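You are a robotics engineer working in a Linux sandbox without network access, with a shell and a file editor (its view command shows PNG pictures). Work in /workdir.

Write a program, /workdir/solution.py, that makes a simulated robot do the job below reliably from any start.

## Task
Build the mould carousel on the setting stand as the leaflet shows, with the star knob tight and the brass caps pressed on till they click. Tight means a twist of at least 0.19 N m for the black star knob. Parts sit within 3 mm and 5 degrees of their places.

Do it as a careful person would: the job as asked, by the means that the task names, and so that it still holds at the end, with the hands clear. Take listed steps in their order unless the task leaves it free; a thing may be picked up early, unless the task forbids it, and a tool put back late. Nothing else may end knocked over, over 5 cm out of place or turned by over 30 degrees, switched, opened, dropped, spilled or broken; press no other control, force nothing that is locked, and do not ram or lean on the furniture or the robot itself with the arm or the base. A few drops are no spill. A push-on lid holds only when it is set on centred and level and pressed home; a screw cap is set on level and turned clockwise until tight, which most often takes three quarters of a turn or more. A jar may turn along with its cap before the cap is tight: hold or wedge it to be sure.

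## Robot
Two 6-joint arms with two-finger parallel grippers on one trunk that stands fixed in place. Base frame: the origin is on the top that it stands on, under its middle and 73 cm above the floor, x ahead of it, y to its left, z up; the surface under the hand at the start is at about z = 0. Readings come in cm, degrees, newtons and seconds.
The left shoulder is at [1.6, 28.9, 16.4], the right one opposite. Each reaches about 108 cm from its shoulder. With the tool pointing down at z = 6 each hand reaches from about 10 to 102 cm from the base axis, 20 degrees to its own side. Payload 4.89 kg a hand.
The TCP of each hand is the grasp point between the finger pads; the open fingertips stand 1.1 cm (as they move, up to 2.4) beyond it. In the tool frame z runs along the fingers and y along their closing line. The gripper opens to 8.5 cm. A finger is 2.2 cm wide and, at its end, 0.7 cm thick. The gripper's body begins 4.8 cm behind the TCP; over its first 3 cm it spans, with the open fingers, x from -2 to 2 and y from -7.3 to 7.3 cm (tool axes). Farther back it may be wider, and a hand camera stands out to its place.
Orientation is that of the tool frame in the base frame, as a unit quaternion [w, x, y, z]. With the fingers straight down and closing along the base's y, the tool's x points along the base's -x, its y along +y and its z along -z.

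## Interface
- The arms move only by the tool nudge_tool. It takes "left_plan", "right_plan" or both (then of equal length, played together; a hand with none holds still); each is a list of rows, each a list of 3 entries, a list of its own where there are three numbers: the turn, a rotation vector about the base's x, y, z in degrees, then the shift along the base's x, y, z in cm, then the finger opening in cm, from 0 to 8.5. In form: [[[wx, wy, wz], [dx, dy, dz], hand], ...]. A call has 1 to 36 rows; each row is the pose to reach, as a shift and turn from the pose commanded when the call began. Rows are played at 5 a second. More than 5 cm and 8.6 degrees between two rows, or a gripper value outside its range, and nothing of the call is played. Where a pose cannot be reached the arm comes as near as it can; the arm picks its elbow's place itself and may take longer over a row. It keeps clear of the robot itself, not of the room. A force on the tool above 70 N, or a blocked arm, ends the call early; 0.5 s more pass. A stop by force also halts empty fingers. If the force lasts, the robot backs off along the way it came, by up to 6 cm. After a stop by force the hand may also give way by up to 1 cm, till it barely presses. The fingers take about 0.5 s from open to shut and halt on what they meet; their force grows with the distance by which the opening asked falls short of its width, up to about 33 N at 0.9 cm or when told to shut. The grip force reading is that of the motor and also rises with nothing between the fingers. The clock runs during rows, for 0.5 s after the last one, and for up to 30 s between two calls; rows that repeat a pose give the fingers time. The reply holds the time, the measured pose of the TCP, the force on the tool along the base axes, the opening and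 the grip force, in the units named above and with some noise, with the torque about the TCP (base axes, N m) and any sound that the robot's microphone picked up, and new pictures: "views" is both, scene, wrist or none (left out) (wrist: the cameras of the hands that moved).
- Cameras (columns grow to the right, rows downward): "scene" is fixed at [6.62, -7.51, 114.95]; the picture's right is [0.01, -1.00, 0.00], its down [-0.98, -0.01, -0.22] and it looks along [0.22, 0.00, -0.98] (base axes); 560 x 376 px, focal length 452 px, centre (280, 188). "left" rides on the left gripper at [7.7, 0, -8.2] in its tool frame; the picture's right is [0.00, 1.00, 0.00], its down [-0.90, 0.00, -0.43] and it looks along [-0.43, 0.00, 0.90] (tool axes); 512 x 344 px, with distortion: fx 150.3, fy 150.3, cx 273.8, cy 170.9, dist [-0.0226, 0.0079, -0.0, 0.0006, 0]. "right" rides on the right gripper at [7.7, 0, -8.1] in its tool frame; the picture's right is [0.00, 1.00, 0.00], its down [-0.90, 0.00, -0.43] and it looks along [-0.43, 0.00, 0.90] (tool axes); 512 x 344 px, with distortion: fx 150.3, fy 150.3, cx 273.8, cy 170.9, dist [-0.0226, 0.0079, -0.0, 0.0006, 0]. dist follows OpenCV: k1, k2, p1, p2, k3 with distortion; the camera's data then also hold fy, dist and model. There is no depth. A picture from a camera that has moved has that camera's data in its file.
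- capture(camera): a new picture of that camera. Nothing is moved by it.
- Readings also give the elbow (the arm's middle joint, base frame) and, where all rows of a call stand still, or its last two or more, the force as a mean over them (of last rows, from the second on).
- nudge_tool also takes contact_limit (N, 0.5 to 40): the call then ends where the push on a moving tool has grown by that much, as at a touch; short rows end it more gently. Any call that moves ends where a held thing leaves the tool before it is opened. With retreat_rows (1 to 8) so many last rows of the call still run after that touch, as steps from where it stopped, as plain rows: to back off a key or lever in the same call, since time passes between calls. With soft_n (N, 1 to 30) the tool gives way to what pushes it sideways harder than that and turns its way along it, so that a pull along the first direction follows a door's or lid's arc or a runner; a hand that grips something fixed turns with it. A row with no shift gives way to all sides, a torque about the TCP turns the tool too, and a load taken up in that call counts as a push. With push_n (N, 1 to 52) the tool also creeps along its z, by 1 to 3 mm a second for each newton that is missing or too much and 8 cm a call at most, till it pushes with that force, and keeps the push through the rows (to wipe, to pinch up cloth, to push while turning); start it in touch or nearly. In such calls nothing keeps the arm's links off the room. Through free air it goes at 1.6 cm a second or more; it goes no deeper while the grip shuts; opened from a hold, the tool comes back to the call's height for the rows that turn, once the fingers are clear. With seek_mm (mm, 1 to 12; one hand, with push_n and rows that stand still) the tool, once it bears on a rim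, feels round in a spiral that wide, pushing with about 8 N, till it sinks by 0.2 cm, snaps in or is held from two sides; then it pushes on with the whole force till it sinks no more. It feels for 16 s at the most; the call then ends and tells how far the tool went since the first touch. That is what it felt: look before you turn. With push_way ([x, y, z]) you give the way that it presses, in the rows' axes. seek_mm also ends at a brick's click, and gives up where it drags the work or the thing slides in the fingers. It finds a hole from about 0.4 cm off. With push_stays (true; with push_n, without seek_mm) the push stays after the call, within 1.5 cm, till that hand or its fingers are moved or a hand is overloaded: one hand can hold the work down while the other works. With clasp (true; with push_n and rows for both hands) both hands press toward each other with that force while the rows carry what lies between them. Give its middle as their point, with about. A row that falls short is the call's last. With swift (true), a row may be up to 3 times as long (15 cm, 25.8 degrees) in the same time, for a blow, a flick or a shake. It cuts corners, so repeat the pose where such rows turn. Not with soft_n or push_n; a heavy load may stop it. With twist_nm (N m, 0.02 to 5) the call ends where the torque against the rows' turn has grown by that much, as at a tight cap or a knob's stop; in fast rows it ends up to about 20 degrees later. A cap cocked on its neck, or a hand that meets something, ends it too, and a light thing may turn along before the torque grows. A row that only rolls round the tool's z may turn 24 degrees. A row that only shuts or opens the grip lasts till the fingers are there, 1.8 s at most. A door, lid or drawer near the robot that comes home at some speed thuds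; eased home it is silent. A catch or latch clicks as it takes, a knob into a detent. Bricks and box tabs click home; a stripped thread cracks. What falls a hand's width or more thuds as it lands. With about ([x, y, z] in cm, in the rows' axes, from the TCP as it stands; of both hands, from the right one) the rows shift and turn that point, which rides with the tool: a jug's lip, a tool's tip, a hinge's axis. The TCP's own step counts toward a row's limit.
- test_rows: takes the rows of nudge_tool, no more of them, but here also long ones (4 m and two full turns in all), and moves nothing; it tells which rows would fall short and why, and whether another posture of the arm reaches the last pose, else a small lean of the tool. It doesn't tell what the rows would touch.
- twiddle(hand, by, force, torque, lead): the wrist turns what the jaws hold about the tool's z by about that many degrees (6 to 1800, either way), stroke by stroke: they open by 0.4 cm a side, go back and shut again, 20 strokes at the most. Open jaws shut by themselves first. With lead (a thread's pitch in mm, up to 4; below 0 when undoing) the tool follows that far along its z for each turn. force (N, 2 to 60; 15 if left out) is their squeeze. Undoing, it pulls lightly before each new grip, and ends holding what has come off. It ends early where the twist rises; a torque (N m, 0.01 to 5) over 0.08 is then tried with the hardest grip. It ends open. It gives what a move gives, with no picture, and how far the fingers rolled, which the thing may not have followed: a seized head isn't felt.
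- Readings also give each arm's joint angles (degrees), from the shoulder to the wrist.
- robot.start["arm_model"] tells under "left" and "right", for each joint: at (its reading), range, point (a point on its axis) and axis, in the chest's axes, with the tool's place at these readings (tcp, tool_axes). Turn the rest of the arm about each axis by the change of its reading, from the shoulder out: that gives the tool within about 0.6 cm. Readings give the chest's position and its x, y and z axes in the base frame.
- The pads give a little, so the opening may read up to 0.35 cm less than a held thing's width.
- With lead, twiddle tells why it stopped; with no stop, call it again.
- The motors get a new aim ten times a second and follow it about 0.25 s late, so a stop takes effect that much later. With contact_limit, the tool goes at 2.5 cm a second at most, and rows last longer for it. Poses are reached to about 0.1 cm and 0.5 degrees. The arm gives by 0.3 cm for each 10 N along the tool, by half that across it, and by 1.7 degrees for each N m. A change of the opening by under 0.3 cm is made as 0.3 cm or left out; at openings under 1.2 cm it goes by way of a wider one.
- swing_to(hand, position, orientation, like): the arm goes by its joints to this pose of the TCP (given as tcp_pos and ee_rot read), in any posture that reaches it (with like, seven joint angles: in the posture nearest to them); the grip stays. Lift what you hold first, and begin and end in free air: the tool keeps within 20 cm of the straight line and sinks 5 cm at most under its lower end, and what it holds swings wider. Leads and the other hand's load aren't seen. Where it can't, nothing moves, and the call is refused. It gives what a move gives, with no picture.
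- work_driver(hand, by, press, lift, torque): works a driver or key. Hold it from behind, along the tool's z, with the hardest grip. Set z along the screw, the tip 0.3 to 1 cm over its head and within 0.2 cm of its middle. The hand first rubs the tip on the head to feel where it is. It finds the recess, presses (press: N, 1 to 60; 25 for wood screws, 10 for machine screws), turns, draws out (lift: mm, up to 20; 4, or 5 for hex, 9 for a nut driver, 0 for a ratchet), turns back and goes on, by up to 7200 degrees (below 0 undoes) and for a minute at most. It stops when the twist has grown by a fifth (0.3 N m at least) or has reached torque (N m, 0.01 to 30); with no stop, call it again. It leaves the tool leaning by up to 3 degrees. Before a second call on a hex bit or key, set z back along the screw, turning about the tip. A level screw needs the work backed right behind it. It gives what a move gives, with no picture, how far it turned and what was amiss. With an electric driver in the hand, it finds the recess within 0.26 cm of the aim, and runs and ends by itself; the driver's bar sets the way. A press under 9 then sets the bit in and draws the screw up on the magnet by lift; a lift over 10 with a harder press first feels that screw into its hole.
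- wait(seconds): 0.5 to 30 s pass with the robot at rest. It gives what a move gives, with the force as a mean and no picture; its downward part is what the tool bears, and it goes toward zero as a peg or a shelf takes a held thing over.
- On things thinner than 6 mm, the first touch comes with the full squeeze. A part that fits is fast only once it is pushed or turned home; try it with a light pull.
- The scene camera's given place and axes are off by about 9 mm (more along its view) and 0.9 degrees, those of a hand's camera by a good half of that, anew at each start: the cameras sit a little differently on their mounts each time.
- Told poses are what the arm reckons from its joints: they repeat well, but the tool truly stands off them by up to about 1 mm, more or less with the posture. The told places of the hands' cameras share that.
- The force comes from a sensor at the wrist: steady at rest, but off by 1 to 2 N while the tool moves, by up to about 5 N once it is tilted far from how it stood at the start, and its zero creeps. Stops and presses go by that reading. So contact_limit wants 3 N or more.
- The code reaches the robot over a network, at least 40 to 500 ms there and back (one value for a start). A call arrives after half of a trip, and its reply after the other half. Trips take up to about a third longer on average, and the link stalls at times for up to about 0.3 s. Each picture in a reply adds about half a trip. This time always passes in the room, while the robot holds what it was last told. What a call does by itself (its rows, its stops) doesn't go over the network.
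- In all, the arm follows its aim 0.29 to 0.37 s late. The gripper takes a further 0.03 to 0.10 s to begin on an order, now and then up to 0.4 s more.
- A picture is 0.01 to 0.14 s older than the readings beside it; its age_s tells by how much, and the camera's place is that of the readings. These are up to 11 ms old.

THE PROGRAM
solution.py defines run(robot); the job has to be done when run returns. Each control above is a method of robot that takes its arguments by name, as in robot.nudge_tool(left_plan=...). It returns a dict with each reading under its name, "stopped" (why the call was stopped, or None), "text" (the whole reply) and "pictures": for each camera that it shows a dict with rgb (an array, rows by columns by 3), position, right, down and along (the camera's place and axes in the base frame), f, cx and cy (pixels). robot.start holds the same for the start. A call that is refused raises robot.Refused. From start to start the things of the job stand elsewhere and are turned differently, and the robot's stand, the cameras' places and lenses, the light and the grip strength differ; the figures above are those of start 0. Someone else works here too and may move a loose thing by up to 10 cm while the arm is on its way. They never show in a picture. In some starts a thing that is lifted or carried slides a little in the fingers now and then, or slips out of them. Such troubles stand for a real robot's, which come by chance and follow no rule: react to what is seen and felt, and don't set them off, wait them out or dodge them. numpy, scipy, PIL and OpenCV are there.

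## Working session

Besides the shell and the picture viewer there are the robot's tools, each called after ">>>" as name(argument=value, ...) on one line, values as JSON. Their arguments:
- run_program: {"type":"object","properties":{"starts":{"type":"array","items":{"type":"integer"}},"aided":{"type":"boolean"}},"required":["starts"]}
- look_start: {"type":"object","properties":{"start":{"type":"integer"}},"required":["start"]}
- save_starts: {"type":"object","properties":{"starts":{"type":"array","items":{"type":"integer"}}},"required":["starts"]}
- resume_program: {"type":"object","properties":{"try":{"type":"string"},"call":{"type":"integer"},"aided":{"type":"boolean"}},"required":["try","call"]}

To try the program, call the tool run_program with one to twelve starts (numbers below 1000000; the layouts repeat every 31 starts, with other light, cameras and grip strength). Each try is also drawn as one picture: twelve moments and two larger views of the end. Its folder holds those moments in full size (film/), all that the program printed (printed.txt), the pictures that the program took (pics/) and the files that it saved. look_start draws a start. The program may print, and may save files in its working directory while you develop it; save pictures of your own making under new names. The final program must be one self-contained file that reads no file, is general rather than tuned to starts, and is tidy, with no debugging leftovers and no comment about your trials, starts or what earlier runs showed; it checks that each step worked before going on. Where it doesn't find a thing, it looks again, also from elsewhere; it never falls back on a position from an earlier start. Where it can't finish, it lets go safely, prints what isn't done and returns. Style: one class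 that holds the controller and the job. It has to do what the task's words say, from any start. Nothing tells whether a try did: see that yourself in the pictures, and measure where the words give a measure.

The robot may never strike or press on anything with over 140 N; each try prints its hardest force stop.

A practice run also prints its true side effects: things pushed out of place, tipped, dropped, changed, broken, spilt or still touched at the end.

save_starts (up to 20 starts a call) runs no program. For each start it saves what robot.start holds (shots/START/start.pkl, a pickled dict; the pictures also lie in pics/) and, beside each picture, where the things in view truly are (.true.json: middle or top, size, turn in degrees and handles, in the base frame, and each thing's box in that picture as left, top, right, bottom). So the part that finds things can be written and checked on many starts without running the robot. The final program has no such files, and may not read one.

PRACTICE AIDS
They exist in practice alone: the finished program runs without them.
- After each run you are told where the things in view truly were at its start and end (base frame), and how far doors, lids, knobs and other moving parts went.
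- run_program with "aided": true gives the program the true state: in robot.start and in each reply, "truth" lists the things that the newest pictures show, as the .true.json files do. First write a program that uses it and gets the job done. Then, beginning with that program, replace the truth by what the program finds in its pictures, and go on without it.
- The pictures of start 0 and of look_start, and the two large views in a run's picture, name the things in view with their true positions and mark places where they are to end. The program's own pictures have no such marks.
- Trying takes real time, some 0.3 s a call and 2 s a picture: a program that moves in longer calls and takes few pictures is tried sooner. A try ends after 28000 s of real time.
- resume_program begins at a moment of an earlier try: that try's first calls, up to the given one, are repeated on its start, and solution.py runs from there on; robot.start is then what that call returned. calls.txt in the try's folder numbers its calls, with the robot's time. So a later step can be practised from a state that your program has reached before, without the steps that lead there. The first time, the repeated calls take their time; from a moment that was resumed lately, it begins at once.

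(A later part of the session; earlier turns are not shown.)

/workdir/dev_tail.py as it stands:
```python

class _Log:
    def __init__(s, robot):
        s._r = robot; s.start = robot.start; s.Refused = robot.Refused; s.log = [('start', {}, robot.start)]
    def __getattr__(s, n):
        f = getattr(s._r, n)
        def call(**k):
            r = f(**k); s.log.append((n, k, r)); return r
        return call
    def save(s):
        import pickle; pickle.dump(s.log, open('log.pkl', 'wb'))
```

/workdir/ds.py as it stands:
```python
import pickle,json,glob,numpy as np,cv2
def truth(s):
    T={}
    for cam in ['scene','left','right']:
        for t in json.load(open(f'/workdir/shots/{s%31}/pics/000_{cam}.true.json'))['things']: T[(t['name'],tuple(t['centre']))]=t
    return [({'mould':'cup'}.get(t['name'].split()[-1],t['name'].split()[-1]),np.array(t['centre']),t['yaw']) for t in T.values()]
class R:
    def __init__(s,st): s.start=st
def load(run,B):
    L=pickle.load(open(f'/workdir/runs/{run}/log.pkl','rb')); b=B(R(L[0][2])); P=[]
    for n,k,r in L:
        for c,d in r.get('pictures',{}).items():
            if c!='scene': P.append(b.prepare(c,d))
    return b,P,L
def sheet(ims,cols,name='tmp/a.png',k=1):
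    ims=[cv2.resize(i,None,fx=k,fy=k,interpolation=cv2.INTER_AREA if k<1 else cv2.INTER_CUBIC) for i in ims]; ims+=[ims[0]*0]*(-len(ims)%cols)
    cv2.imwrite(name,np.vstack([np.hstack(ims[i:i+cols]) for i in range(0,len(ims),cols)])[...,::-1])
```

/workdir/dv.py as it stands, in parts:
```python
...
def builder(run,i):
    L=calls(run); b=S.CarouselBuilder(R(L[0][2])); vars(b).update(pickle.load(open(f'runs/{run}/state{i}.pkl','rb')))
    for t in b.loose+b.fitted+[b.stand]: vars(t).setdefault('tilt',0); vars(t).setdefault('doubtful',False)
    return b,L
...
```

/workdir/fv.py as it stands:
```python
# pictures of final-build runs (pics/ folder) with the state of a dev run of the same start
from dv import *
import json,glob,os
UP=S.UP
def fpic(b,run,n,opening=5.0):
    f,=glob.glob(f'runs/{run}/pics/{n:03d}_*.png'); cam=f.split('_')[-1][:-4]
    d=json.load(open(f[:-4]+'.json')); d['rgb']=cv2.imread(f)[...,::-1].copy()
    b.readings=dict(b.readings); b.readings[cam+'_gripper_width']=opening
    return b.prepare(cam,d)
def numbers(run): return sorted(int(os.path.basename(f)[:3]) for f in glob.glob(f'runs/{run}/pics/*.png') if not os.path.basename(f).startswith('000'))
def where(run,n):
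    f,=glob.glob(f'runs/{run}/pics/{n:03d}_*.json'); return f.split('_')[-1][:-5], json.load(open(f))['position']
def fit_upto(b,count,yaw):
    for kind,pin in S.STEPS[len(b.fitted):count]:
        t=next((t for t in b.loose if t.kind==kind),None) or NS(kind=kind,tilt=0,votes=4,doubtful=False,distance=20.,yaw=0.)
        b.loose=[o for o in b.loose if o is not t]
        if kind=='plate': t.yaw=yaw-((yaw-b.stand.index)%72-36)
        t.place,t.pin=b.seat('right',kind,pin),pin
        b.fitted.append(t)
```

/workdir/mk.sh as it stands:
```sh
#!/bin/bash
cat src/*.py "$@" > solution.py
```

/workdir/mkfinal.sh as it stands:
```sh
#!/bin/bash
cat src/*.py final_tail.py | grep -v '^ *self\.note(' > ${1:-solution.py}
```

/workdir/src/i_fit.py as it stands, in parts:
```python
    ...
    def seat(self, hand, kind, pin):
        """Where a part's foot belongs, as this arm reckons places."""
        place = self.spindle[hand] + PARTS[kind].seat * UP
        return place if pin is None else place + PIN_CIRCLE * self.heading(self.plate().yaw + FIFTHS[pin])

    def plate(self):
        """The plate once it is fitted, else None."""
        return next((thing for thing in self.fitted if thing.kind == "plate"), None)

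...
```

```bash
cd /workdir && cat dev1.py && cat dv.py && ls runs | tail -20 && ls runs/054_start157 runs/054_start158 && sed -n 170,182p runs/053_start157/calls.txt | cut -c1-200 && sed -n 558,570p runs/053_start158/calls.txt | cut -c1-200
```

```text
    def note(self, *a):
        self.robot.log.append(('note', a, {}))

class Dev(CarouselBuilder):
    armed = due = False
    def keep(self, i):
        import pickle
        pickle.dump({k: v for k, v in vars(self).items() if k not in ('robot', 'readings')}, open(f'state{i}.pkl', 'wb'))
        self.robot.log.append(('step', (i, STEPS[min(i, 19)], sum(n not in ('note', 'step', 'start') for n, _, _ in self.robot.log)), {}))
    def survey(self):
        import pickle
        if RESUME: vars(self).update(pickle.load(open(f'/workdir/runs/{RESUME[0]}/state{RESUME[1]}.pkl', 'rb')))
        else: super().survey()
        self.rng = getattr(self, 'rng', None) or np.random.default_rng(int(abs(self.stand.place[0]) * 1e6))
    def step(self, kind, pin):
        i = STEPS.index((kind, pin))
        if i < len(self.fitted) or i >= LAST: return
        self.keep(i); self.due = self.rng.uniform() < RATE * (2 if i < 5 else 1)
        super().step(kind, pin)
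        if i == LAST - 1: self.keep(LAST)
    def hover(self, pin):
        self.armed, self.due = self.due, False
        super().hover(pin)
    def play(self, hand, rows, **o):
        if not (self.armed and self.held and self.held.hand == hand): return super().play(hand, rows, **o)
        self.armed = False
        k = int(self.rng.uniform(LO, HI) * len(rows)); w = self.opening[hand]
        plan = [[list(map(float, t)), list(map(float, s)), w + 2.8 * (i >= k - 1)] for i, (t, s) in enumerate(rows[:k + 2])]
        self.readings = self.robot.nudge_tool(**{hand + '_plan': plan}, views='none')
        self.readings = self.robot.nudge_tool(**{hand + '_plan': [[[0, 0, 0], [0, 0, 0], w]] * 2}, views='none')
        self.note('STAGED', self.held.thing.kind, self.foot() - self.stand.place)
        raise Setback('staged drop')
def run(robot):
    import traceback
    robot = _Log(robot)
    try: Dev(robot).build()
    except Exception: print(traceback.format_exc()[-600:])
    finally: robot.save()
RESUME = None
LAST = 20
RATE, LO, HI = 0.0, 0.15, 0.95
# helpers: builder with state from a run, pictures by call number
from ds import *
import solution as S
from types import SimpleNamespace as NS
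np.set_printoptions(precision=2,suppress=True,linewidth=200)
def calls(run): return [x for x in pickle.load(open(f'runs/{run}/log.pkl','rb')) if x[0] not in('note','step')]
def builder(run,i):
    L=calls(run); b=S.CarouselBuilder(R(L[0][2])); vars(b).update(pickle.load(open(f'runs/{run}/state{i}.pkl','rb')))
    for t in b.loose+b.fitted+[b.stand]: vars(t).setdefault('tilt',0); vars(t).setdefault('doubtful',False)
    return b,L
def pic(b,L,i):
    j=i
    while L[j][0]=='capture': j-=1
    b.readings=L[j][2]; (c,d),=L[i][2]['pictures'].items(); return b.prepare(c,d)
def crop(b,p,point,s,size=260,gamma=.7,pts=()):
    c=b.project(p,np.array(point,float)); M=np.array([[2*s/size,0,c[0]-s],[0,2*s/size,c[1]-s]])
    im=cv2.warpAffine((255*(p.rgb/255.)**gamma).astype(np.uint8),M,(size,size),flags=cv2.INTER_CUBIC|cv2.WARP_INVERSE_MAP)
    for u in pts: cv2.circle(im,tuple(((u-c+s)*size/2/s).astype(int).tolist()),1,(255,0,255))
    return im
def tests(self,picture,thing):
    kind, part, place, axes = thing.kind, S.PARTS[thing.kind], thing.place, self.frame(thing.yaw, thing.tilt)
    edges = self.trace(picture, kind, place, axes)
    pixels, normals = edges.pixels[edges.silhouette], edges.normals[edges.silhouette]
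    if not len(pixels): return 'unseen'
    colour = self.coloured(picture, kind)
    band = max(2.8, 0.3 * picture.focal[0] / np.linalg.norm(place - self.camera_pose(picture)[0]))
    face, around = self.project(picture, self.face(thing)), pixels + band * normals
    bright = picture.tone.mean(2)
    shade = np.log(np.median(self.sample(bright, pixels - 1.5 * normals)) / np.median(self.sample(bright, pixels + 2 * band * normals)))
    middle = self.project(picture, place + part.height * S.UP + 0.1 * self.heading(S.FIFTHS))
    hole = np.log(np.median(self.sample(bright, face)) / self.sample(bright, middle).mean())
    d=dict(share=edges.share,face=self.sample(colour, face).mean(),inner=self.sample(colour, pixels - 1.5 * normals).mean(),table=self.sample(picture.table, around).mean(),carr=self.sample(colour, around).mean(),edge=np.median(self.edge_strength(picture, pixels, normals)),shade=shade,hole=hole,g=np.median(self.sample(picture.green,face)),b=np.median(self.sample(picture.blue,face)),lev=np.median(self.sample(picture.rgb[...,1],face)))
    if kind=='knob' and not thing.tilt: d['lobed']=self.match(picture, kind, place, axes, S.TOP_EDGE) - self.match(picture, kind, place, self.frame(thing.yaw + 30), S.TOP_EDGE)
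    return ' '.join(f'{k}={v:.2f}' for k,v in d.items())
def show(b,p,t,s=45):
    e=b.trace(p,t.kind,t.place,b.frame(t.yaw,t.tilt)); return crop(b,p,t.place+S.UP*.5,s,pts=e.pixels[::2])
051_start12
051_start146
051_start148
051_start3
052_start1
052_start148
053_start157
053_start158
053_start159
053_start160
053_start161
053_start162
053_start163
053_start164
053_start165
053_start166
053_start167
053_start168
054_start157
054_start158
runs/054_start157:
calls.txt
film
film.png
log.pkl
pics
printed.txt
solution.py
state0.pkl
state1.pkl

runs/054_start158:
calls.txt
film
film.png
log.pkl
pics
printed.txt
solution.py
state0.pkl
state1.pkl
170 452.2 s nudge_tool
171 455.0 s nudge_tool
172 455.2 s capture
173 460.1 s nudge_tool
174 460.4 s capture
175 464.5 s nudge_tool
176 464.7 s capture
177 471.7 s nudge_tool
178 473.2 s nudge_tool
179 473.4 s capture
180 478.5 s nudge_tool
181 481.4 s nudge_tool
182 481.6 s capture
558 1296.5 s nudge_tool
559 1299.7 s nudge_tool
560 1299.8 s capture
561 1304.1 s nudge_tool
562 1304.2 s capture
563 1308.6 s nudge_tool
564 1308.7 s capture
565 1316.0 s nudge_tool
566 1319.1 s nudge_tool
567 1319.2 s capture
568 1323.5 s nudge_tool
569 1323.7 s capture
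570 1328.0 s nudge_tool
```

```bash
cd /workdir && sed -n 1,135p solution.py
```

```text
"""Builds the mould carousel on its setting stand with two arms and their wrist cameras.

Lengths are in cm, forces in N and angles in degrees (joint angles in radians).
Positions are in the base frame unless a name says otherwise.
"""
from collections import Counter, namedtuple
from contextlib import suppress
from functools import cache
from types import SimpleNamespace

import cv2
import numpy as np
from scipy import ndimage
from scipy.optimize import least_squares
from scipy.sparse.csgraph import shortest_path
from scipy.spatial import cKDTree
from scipy.spatial.transform import Rotation

UP, RADIUS = np.array([0.0, 0.0, 1.0]), np.array([0.0, 0.0, 0.0, 1.0])
HANDS = ("left", "right")

# The arms. The left one is the mirror image of the right one.
MIRROR = {"left": np.array([1.0, -1.0, 1.0]), "right": np.ones(3)}
SHOULDER = np.array([6.0, -42.0, 16.4])
UPPER_ARM, FOREARM, WRIST_OFFSET, WRIST_LINK, TOOL_LENGTH = 42.5, 39.2, 13.4, 10.0, 24.2
JOINT_RANGE = np.radians([[-168.5, 168.5], [-85, 105], [18, 157], [-55, 265], [20, 160], [-172, 172]])
JOINT_LEVERS = np.array([20, 20, 20, 10, 10, 5])
PARKED = np.radians([0, -22, 42, 20, 90, 0])
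LENS = np.array([7.7, 0.0, -8.2])
PALM = 4.8
MAST = np.array([[0, 0, 3, 5.5], [0, 0, 9, 5.5], [5, 0, 13, 4.5], [-2, 0, 16, 5], [-5, 0, 26, 5],
                 [-7, 0, 35, 5], [-9, 0, 44, 5], [-11, 0, 53, 5], [-13, 0, 62, 5], [-14, 0, 71, 6],
                 [-13, 0, 84, 13]], float)

# Least gaps that planned poses keep, and the further gap kept on the way.
WALL_MARGIN, THING_MARGIN, ROBOT_MARGIN, ELBOW_MARGIN, FOREARM_MARGIN = 0.9, 0.15, 3.0, 1.4, 1.2
TRAVEL_MARGIN = 1.6
# The robot refuses to bring a hand near an arm's foot, base, shoulder and upper arm. The gap that it
# wants is the sum of one for that link and one for the fingers, the gripper's body or the camera.
LINK_GAPS, HAND_GAPS = np.repeat([4.7, 2.9, 0.5, 4.1], [1, 3, 3, 11]), np.repeat([0, 1.5, -2.0], [36, 2, 2])
UNSURVEYED_HEIGHT = 27.0
LEAFLET_WIDTH, LEAFLET_LENGTH, LEAFLET_SLOPE = 42.0, 31.0, 60.0

# Views that cover the table: hand, x, distance from the side wall (None: by the right arm's foot), yaw.
SURVEY_VIEWS = [("right", 22, 20, -90), ("right", 42, 18, 0), ("right", 58, 20, -30), ("right", 35, 42, 90),
                ("right", 22, 45, 170), ("left", 50, 88, 0), ("left", 30, 85, 90), ("left", 25, 60, 180),
                ("left", 45, 55, -60), ("left", 25, None, -140)]

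# The parts: radius at the foot and at the top, height, radius of the bore, width between the pads,
# height of the fingertips over the foot when held, height of the foot when fitted, and colour.
# A colour is a range of greenness and one of blueness, both as log ratios against the table's tint.
Part = namedtuple("Part", "foot top height bore width hold seat colour")
GREY, GLARE = (-0.25, -0.055, -0.17, 0.17), 240
PARTS = {
    "collar": Part(2.2, 2.14, 1.0, 1.03, 4.4, 0.15, 4.0, (-0.2, 0.05, -2.0, -0.33)),
    "plate": Part(9.33, 9.33, 0.6, 0.0, 4.0, 1.9, 5.0, GREY),
    "sleeve": Part(1.6, 1.56, 3.0, 0.98, 3.2, 1.0, 8.6, (-2.0, -0.14, -3.0, -0.2)),
    "washer": Part(1.9, 1.87, 0.8, 1.02, 3.8, 0.15, 11.6, GREY),
    "knob": Part(2.25, 2.25, 3.2, 0.0, 4.3, 1.2, 12.4, GREY),
    "ring": Part(2.6, 2.55, 0.9, 0.4, 5.2, 0.15, 5.6, (-0.4, 0.05, 0.2, 2.0)),
    "cup": Part(2.3, 1.86, 4.6, 0.38, 4.1, 2.2, 6.5, (-0.11, 0.06, -0.45, -0.12)),
    "cap": Part(1.3, 1.23, 1.4, 0.0, 2.6, 0.25, 11.1, (-0.11, 0.09, -0.7, -0.13)),
    "stand": Part(9.2, 6.5, 0.65, 0.0, 0.0, 0.0, 0.0, GREY),
}
COUNTS = {"collar": 1, "plate": 1, "sleeve": 1, "washer": 1, "knob": 1, "ring": 5, "cup": 5, "cap": 5}
# The leaflet's steps: a part and the number of its pin on the plate, or None for the spindle.
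STEPS = [(kind, pin if count > 1 else None) for kind, count in COUNTS.items() for pin in range(count)]

# How a fallen part may lie. For each tilt: the height of its foot's middle, and of the fingertips that take it.
# A part that has no tilt of 180 is the same either way up.
FALLEN = {"collar": {90: (2.2, 0.6)}, "sleeve": {90: (1.6, 0.3)}, "washer": {90: (1.9, 0.3)},
          "knob": {60: (1.1, 0.85), 90: (2.0, 0.6), 180: (3.2, 0.2)}, "ring": {90: (2.6, 1.0)},
          "cup": {95.5: (2.29, 0.8), 180: (4.6, 2.2)}, "cap": {90: (1.3, 0.15), 180: (1.4, 0.25)}}
# How a fallen plate may lean on the spindle's tip: its tilt, and its middle's distance from the spindle and height.
PLATE_LEANS = ((53, 4.7, 7.5), (61, 3.2, 8.2))
HUB_RADIUS, HUB_HEIGHT = 2.0, 3.6
PIN_CIRCLE, PIN_RADIUS, PIN_HEIGHT = 6.6, 0.3, 7.0
INDEX_CIRCLE, INDEX_TOP = 3.5, 6.1
DISC_RADIUS, DISC_TOP, SPINDLE_RADIUS, SPINDLE_TOP, STUD_RADIUS, STUD_TOP = 4.46, 4.0, 0.9, 11.9, 0.4, 13.15
KNOB_DIP, KNOB_RIM, KNOB_UNDERSIDE, KNOB_HUB, CAP_RIM, CAP_SOCKET = 0.38, 2.98, 1.8, 1.3, 1.26, 0.39
FINGER_HALF_WIDTH, FINGER_GAP = 1.1, 0.8
CLEAR_RADIUS, HOVER, OVER_PLATE = 13.5, 2.5, 23.0
THREAD_PITCH, KNOB_TWIST = 0.125, 0.28
PITCHES, TURNING_PITCHES = (0, -15, 15, -30, 30, -45, 45), np.arange(-40, 71, 5)
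SHOVING_PITCHES = (-40, -20, 0, 12, 22, 40, 55, 65, 72)
FIFTHS = np.arange(5) * 72.0

# An outline's points lie on the top edge, the bottom edge, a mark on either face (such as a bore), or a flank.
TOP_EDGE, BOTTOM_EDGE, MARK, UNDER_MARK, FLANK = range(5)


class Setback(Exception):
    """A step did not work; the message says what was seen or felt."""


class CarouselBuilder:
    """The controller of both arms and the job itself."""

    def __init__(self, robot):
        self.robot = robot
        self.readings = robot.start
        self.random = np.random.default_rng(0)
        self.opening = {hand: 8.5 for hand in HANDS}
        self.mount = {camera: np.zeros(6) for camera in HANDS}
        self.table_tint = {}
        self.back_wall = self.side_wall = None
        self.leaflet = self.clutter = self.stand = None
        self.unseen = self.unseen_origin = self.fixtures = None
        self.overlooked = set()
        self.spindle = {}
        self.last_seen = self.trying = None
        self.failed_poses, self.blocked_spots, self.misfits = [], [], []
        self.leeway = 0.0
        self.loose = []
        self.fitted = []
        self.held = None
        self.clicked = False
        self.twist_zero = self.knob_twist = 0.0

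    # ------------------------------------------------------------------ geometry

    @staticmethod
    def turn(rotation_vector):
        return Rotation.from_rotvec(rotation_vector, degrees=True).as_matrix()

    @staticmethod
    def turn_between(before, after):
        return Rotation.from_matrix(after @ before.T).as_rotvec(degrees=True)

    @staticmethod
    def heading(degrees):
        """Level unit vectors in these directions."""
        angle = np.radians(degrees)
        return np.stack([np.cos(angle), np.sin(angle), 0 * angle], -1)
```

```bash
cd /workdir && cat > tmp/mkstate.py <<'EOF'
import sys; sys.path.insert(0,'.')
from fv import *
def save(b,run,i):
    pickle.dump({k:v for k,v in vars(b).items() if k not in('robot','readings')},open(f'runs/{run}/state{i}.pkl','wb'))
b,L=builder('054_start157',1); fit_upto(b,3,-92)
b.loose=[t for t in b.loose if t.kind not in('washer','knob')]
for t in b.loose:
    if t.kind=='cap' and np.hypot(*(t.place[:2]-(25.9,.7)))<1.5: t.place=np.array([14.0,-8.8,0.])
print(b.stand.place,[(t.kind,t.place[:2].round(1).tolist()) for t in b.loose], [(t.kind,t.place) for t in b.fitted], b.opening)
save(b,'054_start157',3)
b,L=builder('054_start158',1); fit_upto(b,19,-18); b.loose=[]
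print(b.plate().yaw,[ (p,b.seat('right','cap',p)[:2].round(1).tolist()) for p in range(5)], b.stand.place)
save(b,'054_start158',19)
EOF
python3 tmp/mkstate.py; cat runs/053_start157/printed.txt | tail -12; cat runs/053_start158/printed.txt | tail -8; grep -n "def build" -A60 src/i_fit.py | head -150
```

```text
[35.69 -1.    0.  ] [('cup', [24.4, 7.9]), ('ring', [33.0, -17.2]), ('ring', [31.0, -25.6]), ('cap', [14.0, -8.8]), ('cap', [35.4, -9.9]), ('ring', [23.5, -9.4]), ('cap', [48.4, -2.0]), ('cup', [41.0, -28.9]), ('cup', [29.8, -32.7]), ('cup', [48.5, -30.9]), ('ring', [15.2, -27.7]), ('ring', [44.1, -41.3]), ('cup', [29.3, -40.8]), ('cap', [53.6, -39.5]), ('cap', [47.8, -47.8])] [('collar', array([35.72, -0.95,  4.  ])), ('plate', array([35.72, -0.95,  5.  ])), ('sleeve', array([35.72, -0.95,  8.6 ]))] {'left': 8.5, 'right': 5.6000000000000005}
0.05971875000000182 [(0, [42.3, -1.0]), (1, [37.7, 5.3]), (2, [30.3, 2.8]), (3, [30.3, -4.9]), (4, [37.7, -7.3])] [35.68 -0.98  0.  ]
Setback at the washer: no loose washer is to be seen.
Setback at the washer: no loose washer is to be seen.
Setback at the washer: no loose washer is to be seen.
Setback at the washer: no loose washer is to be seen.
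Setback at the washer: no room to take the washer.
Setback at the washer: no loose washer is to be seen.
Setback at the washer: no loose washer is to be seen.
Setback at the washer: no loose washer is to be seen.
Setback at the washer: no loose washer is to be seen.
Setback at the washer: no loose washer is to be seen.
Setback at the washer: no loose washer is to be seen.
Stopped: no loose washer is to be seen. Not fitted: 1 x washer, 1 x knob, 5 x ring, 5 x cup, 5 x cap
Setback at the cap: no room to take the cap.
Setback at the cap: no room to take the cap.
Setback at the cap: no room to take the cap.
Setback at the cap: no room to take the cap.
Setback at the cap: no room to take the cap.
Setback at the cap: no room to take the cap.
Setback at the cap: no room to take the cap.
Stopped: no room to take the cap. Not fitted: 1 x cap
373:    def build(self):
374-        """Does the job, leaves the hands clear and tells how far it got."""
375-        try:
376-            self.survey()
377-            for kind, pin in STEPS:
378-                self.step(kind, pin)
379-            print(f"The carousel is built, with the knob tight ({self.knob_twist:.2f} N m) and the caps pressed on.")
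380-        except Exception as error:
381-            undone = Counter(kind for kind, _ in STEPS[len(self.fitted):])
382-            print(f"Stopped: {error}. Not fitted:", ", ".join(f"{count} x {kind}" for kind, count in undone.items()))
383-        finally:
384-            if self.held is not None:
385-                with suppress(Setback):
386-                    self.put_down()
387-            for hand in HANDS:
388-                with suppress(Setback):
389-                    self.park(hand)
```

```bash
cd /workdir && ls runs/053_start157 && cat ends.py | head -30; grep -n "def step" -A50 src/i_fit.py | head -90
```

```text
calls.txt
film
film.png
pics
printed.txt
solution.py
# crops round the carousel from the last film frame of each run
import sys,glob,cv2,numpy as np
ims=[]
for d in sys.argv[1:]:
    film=cv2.imread(d+'/film.png'); big=film[600:,:640]
    m=(big[...,0]>230)&(big[...,1]<40)&(big[...,2]>230)
    last=cv2.imread(sorted(glob.glob(d+'/film/*.png'))[-1])
    cols=np.flatnonzero(big.sum((0,2))>3000); s=last.shape[0]/big.shape[0]
    ys,xs=np.nonzero(m); c=np.array([(np.median(xs)-cols[0])*s,np.median(ys)*s]); r=max(np.ptp(np.percentile(xs,[3,97])),np.ptp(np.percentile(ys,[3,97])))*s*.85
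    M=np.array([[2*r/320,0,c[0]-r],[0,2*r/320,c[1]-r]])
    im=cv2.warpAffine((255*(last/255.)**.7).astype(np.uint8),M,(320,320),flags=cv2.INTER_CUBIC|cv2.WARP_INVERSE_MAP)
    cv2.putText(im,d.split('start')[-1],(4,18),0,.6,(0,255,255),2); ims.append(im)
while len(ims)%4: ims.append(0*ims[0])
cv2.imwrite('tmp/a.png',np.vstack([np.hstack(ims[i:i+4]) for i in range(0,len(ims),4)]))
344:    def step(self, kind, pin):
345-        """Fits one part, trying anew after each setback."""
346-        setback, self.leeway, self.misfits = None, 0.0, []
347-        for _ in range(20):
348-            try:
349-                if not (setback and self.recover(kind, pin)):
350-                    if kind == "plate":
351-                        self.clear_stand()
352-                    self.fetch(kind, pin)
353-                    self.carry(pin)
354-                    self.slide_on(pin)
355-                self.fasten(pin)
356-                return
357-            except Setback as error:
358-                self.note("SETBACK", str(error))
359-                print(f"Setback at the {kind}: {error}.")
360-                setback = error
361-        raise setback
362-
363-    def put_down(self):
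364-        """Lets go safely of what is still held: on its pin, on a free spot, or on what is right under it."""
365-        hand, kind = self.held.hand, self.held.thing.kind
366-        threaded = self.held.seating is not None and self.foot()[2] < self.entry(kind) + 0.2
367-        if self.gripping(hand, kind) and not threaded:
368-            with suppress(Setback):
369-                return self.set_aside(hand)
370-            self.lower(hand, self.foot()[2])
371-        self.let_go(self.rise(kind) + 4)
372-
373-    def build(self):
374-        """Does the job, leaves the hands clear and tells how far it got."""
375-        try:
376-            self.survey()
377-            for kind, pin in STEPS:
378-                self.step(kind, pin)
379-            print(f"The carousel is built, with the knob tight ({self.knob_twist:.2f} N m) and the caps pressed on.")
380-        except Exception as error:
381-            undone = Counter(kind for kind, _ in STEPS[len(self.fitted):])
382-            print(f"Stopped: {error}. Not fitted:", ", ".join(f"{count} x {kind}" for kind, count in undone.items()))
383-        finally:
384-            if self.held is not None:
385-                with suppress(Setback):
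386-                    self.put_down()
387-            for hand in HANDS:
388-                with suppress(Setback):
389-                    self.park(hand)
```

```bash
cd /workdir && ./mk.sh dev1.py dev_tail.py && sed -i 's/^RESUME = None/RESUME = ("054_start157",3)/; s/^LAST = 20/LAST = 4/' solution.py && tail -3 solution.py
```

```text
        return call
    def save(s):
        import pickle; pickle.dump(s.log, open('log.pkl', 'wb'))
```

>>> resume_program(try="053_start157", call=176, aided=true)

```text
start 157: the program ran to its end; ended at 600 s after 54 calls; force stops 0; side effects: none; picture: runs/055_start157/film.png
truly, at the start (base frame, cm): bronze thrust collar middle [43.6, -10.8, 0.5], turned 162.0 degrees; carousel plate middle [31.9, 25.3, 3.5], turned -101.0 degrees; red spacer sleeve middle [46.4, 31.4, 1.5], turned 105.0 degrees; clamp washer middle [46.5, 6.2, 0.4], turned -175.0 degrees; blue seat ring middle [44.1, -41.4, 0.5], turned -154.0 degrees; nylon cup mould middle [24.4, 7.9, 2.3], turned 116.0 degrees; blue seat ring middle [32.9, -17.2, 0.5], turned -21.0 degrees; nylon cup mould middle [29.2, -40.9, 2.3], turned -136.0 degrees; blue seat ring middle [15.2, -27.7, 0.5], turned -17.0 degrees; nylon cup mould middle [48.4, -30.9, 2.3], turned 114.0 degrees; blue seat ring middle [23.4, -9.4, 0.5], turned 159.0 degrees; nylon cup mould middle [40.9, -29.0, 2.3], turned -89.0 degrees; blue seat ring middle [31.0, -25.6, 0.5], turned -179.0 degrees; nylon cup mould middle [29.7, -32.7, 2.3], turned -178.0 degrees; brass mould cap middle [25.9, 0.7, 0.7], turned -74.0 degrees; brass mould cap middle [53.6, -39.6, 0.7], turned 127.0 degrees
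truly, at the end (base frame, cm): carousel plate middle [35.7, -1.0, 8.5], turned -92.0 degrees; red spacer sleeve middle [35.7, -1.0, 10.1], turned 97.0 degrees; clamp washer middle [35.7, -1.0, 12.0], turned 123.0 degrees; blue seat ring middle [44.1, -41.4, 0.5], turned -154.0 degrees; nylon cup mould middle [24.4, 7.9, 2.3], turned 116.0 degrees; blue seat ring middle [32.9, -17.2, 0.5], turned -21.0 degrees; nylon cup mould middle [29.2, -40.9, 2.3], turned -136.0 degrees; blue seat ring middle [15.2, -27.7, 0.5], turned -17.0 degrees; nylon cup mould middle [48.4, -30.9, 2.3], turned 114.0 degrees; blue seat ring middle [23.4, -9.4, 0.5], turned 159.0 degrees; nylon cup mould middle [40.9, -29.0, 2.3], turned -89.0 degrees; blue seat ring middle [31.0, -25.6, 0.5], turned -179.0 degrees; nylon cup mould middle [29.7, -32.7, 2.3], turned -178.0 degrees; brass mould cap middle [14.0, -8.8, 0.7], turned -40.0 degrees; brass mould cap middle [53.6, -39.6, 0.7], turned 127.0 degrees; brass mould cap middle [22.9, -20.7, 0.7], turned -107.0 degrees
Setback at the washer: no loose washer is to be seen.
The carousel is built, with the knob tight (0.00 N m) and the caps pressed on.
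```

```bash
cd /workdir && ./mk.sh dev1.py dev_tail.py && sed -i 's/^RESUME = None/RESUME = ("054_start158",19)/; s/^LAST = 20/LAST = 20/' solution.py
```

```text
(no output)
```

>>> resume_program(try="053_start158", call=564, aided=true)

```text
start 158: the program ran to its end; ended at 1655 s after 128 calls; force stops 0; side effects: none; picture: runs/056_start158/film.png
truly, at the start (base frame, cm): bronze thrust collar middle [48.9, 29.1, 0.5], turned -73.0 degrees; carousel plate middle [23.1, 18.4, 3.5], turned -81.0 degrees; red spacer sleeve middle [57.7, 27.5, 1.5], turned 53.0 degrees; clamp washer middle [41.2, 21.6, 0.4], turned 40.0 degrees; blue seat ring middle [6.4, -10.1, 0.5], turned -93.0 degrees; nylon cup mould middle [46.9, 3.9, 2.3], turned -79.0 degrees; blue seat ring middle [25.5, -36.5, 0.5], turned -154.0 degrees; nylon cup mould middle [30.5, -45.7, 2.3], turned 149.0 degrees; blue seat ring middle [18.1, 2.6, 0.5], turned 19.0 degrees; nylon cup mould middle [21.1, -44.7, 2.3], turned -80.0 degrees; blue seat ring middle [42.6, -15.1, 0.5], turned 102.0 degrees; nylon cup mould middle [45.3, -27.3, 2.3], turned -30.0 degrees; blue seat ring middle [53.9, -42.0, 0.5], turned 69.0 degrees; nylon cup mould middle [36.8, -35.7, 2.3], turned 165.0 degrees; brass mould cap middle [45.5, -5.9, 0.7], turned 113.0 degrees; brass mould cap middle [50.7, -34.0, 0.7], turned 55.0 degrees
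truly, at the end (base frame, cm): carousel plate middle [35.7, -1.1, 8.5], turned -90.0 degrees; red spacer sleeve middle [35.7, -1.0, 10.1], turned 44.0 degrees; clamp washer middle [35.7, -1.0, 12.0], turned 31.0 degrees; blue seat ring middle [37.7, -7.3, 6.1], turned -101.0 degrees; nylon cup mould middle [37.8, 5.2, 8.8], turned -65.0 degrees; blue seat ring middle [37.8, 5.2, 6.1], turned -166.0 degrees; nylon cup mould middle [30.4, -4.9, 8.8], turned -154.0 degrees; blue seat ring middle [30.4, 2.8, 6.1], turned 117.0 degrees; nylon cup mould middle [37.7, -7.4, 8.8], turned 55.0 degrees; blue seat ring middle [42.3, -1.1, 6.1], turned 72.0 degrees; nylon cup mould middle [42.3, -1.1, 8.8], turned 4.0 degrees; blue seat ring middle [30.4, -4.9, 6.1], turned 148.0 degrees; nylon cup mould middle [30.4, 2.9, 8.8], turned -173.0 degrees; brass mould cap middle [37.7, -7.4, 11.8], turned -158.0 degrees; brass mould cap middle [30.3, -4.9, 11.8], turned 103.0 degrees; brass mould cap middle [37.8, 5.2, 11.8], turned -16.0 degrees
Setback at the cap: no loose cap is to be seen.
The carousel is built, with the knob tight (0.00 N m) and the caps pressed on.
```

```bash
cd /workdir && ./mkfinal.sh && awk 'length>120 {print FILENAME": "FNR}' solution.py; python3 -m pyflakes solution.py 2>&1 | head; python3 -c "import ast;ast.parse(open('solution.py').read())"; grep -n "note(\|pickle\|open(\|truth" solution.py; tail -5 solution.py; cp solution.py final_v7.py; rm -rf src_v6; cp -r src src_v6; python3 lg.py 056_start158 n | tail -25 | cut -c1-170
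```

```text
python3.13: No module named pyflakes
                    self.park(hand)


def run(robot):
    CarouselBuilder(robot).build()
  s 19 ('cap', 4) 0
  n SETBACK no loose cap is to be seen
  n examined cap [51.65 -1.65  1.3 ] -58.42 90 3 3 [1.02 1.66 0.98]
  n examined cap [51.94 -1.51  1.3 ] -60.1 90 3 3 [1.12 1.56 1.  ]
  n shove cap [52.29 -2.12  0.  ] 23.9 right [52.29 -2.12  0.  ] [-0.87 -9.96  0.  ] [1.41 0.38 6.85]
  n examined cap [54.37 41.78  1.4 ] -0.0 180 0 3 [0.72 1.   1.06]
  n examined cap [51.66 -1.65  1.3 ] -59.62 90 3 3 [1.19 1.68 0.99]
  n shove cap [52.02 -2.25  0.  ] 21.24 right [52.02 -2.25  0.  ] [-4.23 -9.06  0.  ] [-1.03  1.03  6.85]
  n examined cap [49.23 -6.79  1.3 ] -58.28 90 3 3 [1.28 1.87 1.12]
  n examined cap [ 40.89 -20.78   1.3 ] -158.08 90 3 3 [1.16 1.89 0.97]
  n examined cap [ 41.04 -20.78   0.  ] -0.0 0 3 3 [2.33 1.47 1.96]
  n slip cap 0.06 [-0.07  0.    2.67] 0.01
  n aim [ 0.   -0.04  5.  ] -2.6
  n down [-0.04 -0.01  0.12]
  n press [37.55 -7.45 10.79] True
  n centre 0.29
  n centre 0.17
  n centre 0.04
  n seen cap right
  s 20 ('cap', 4) 127
```

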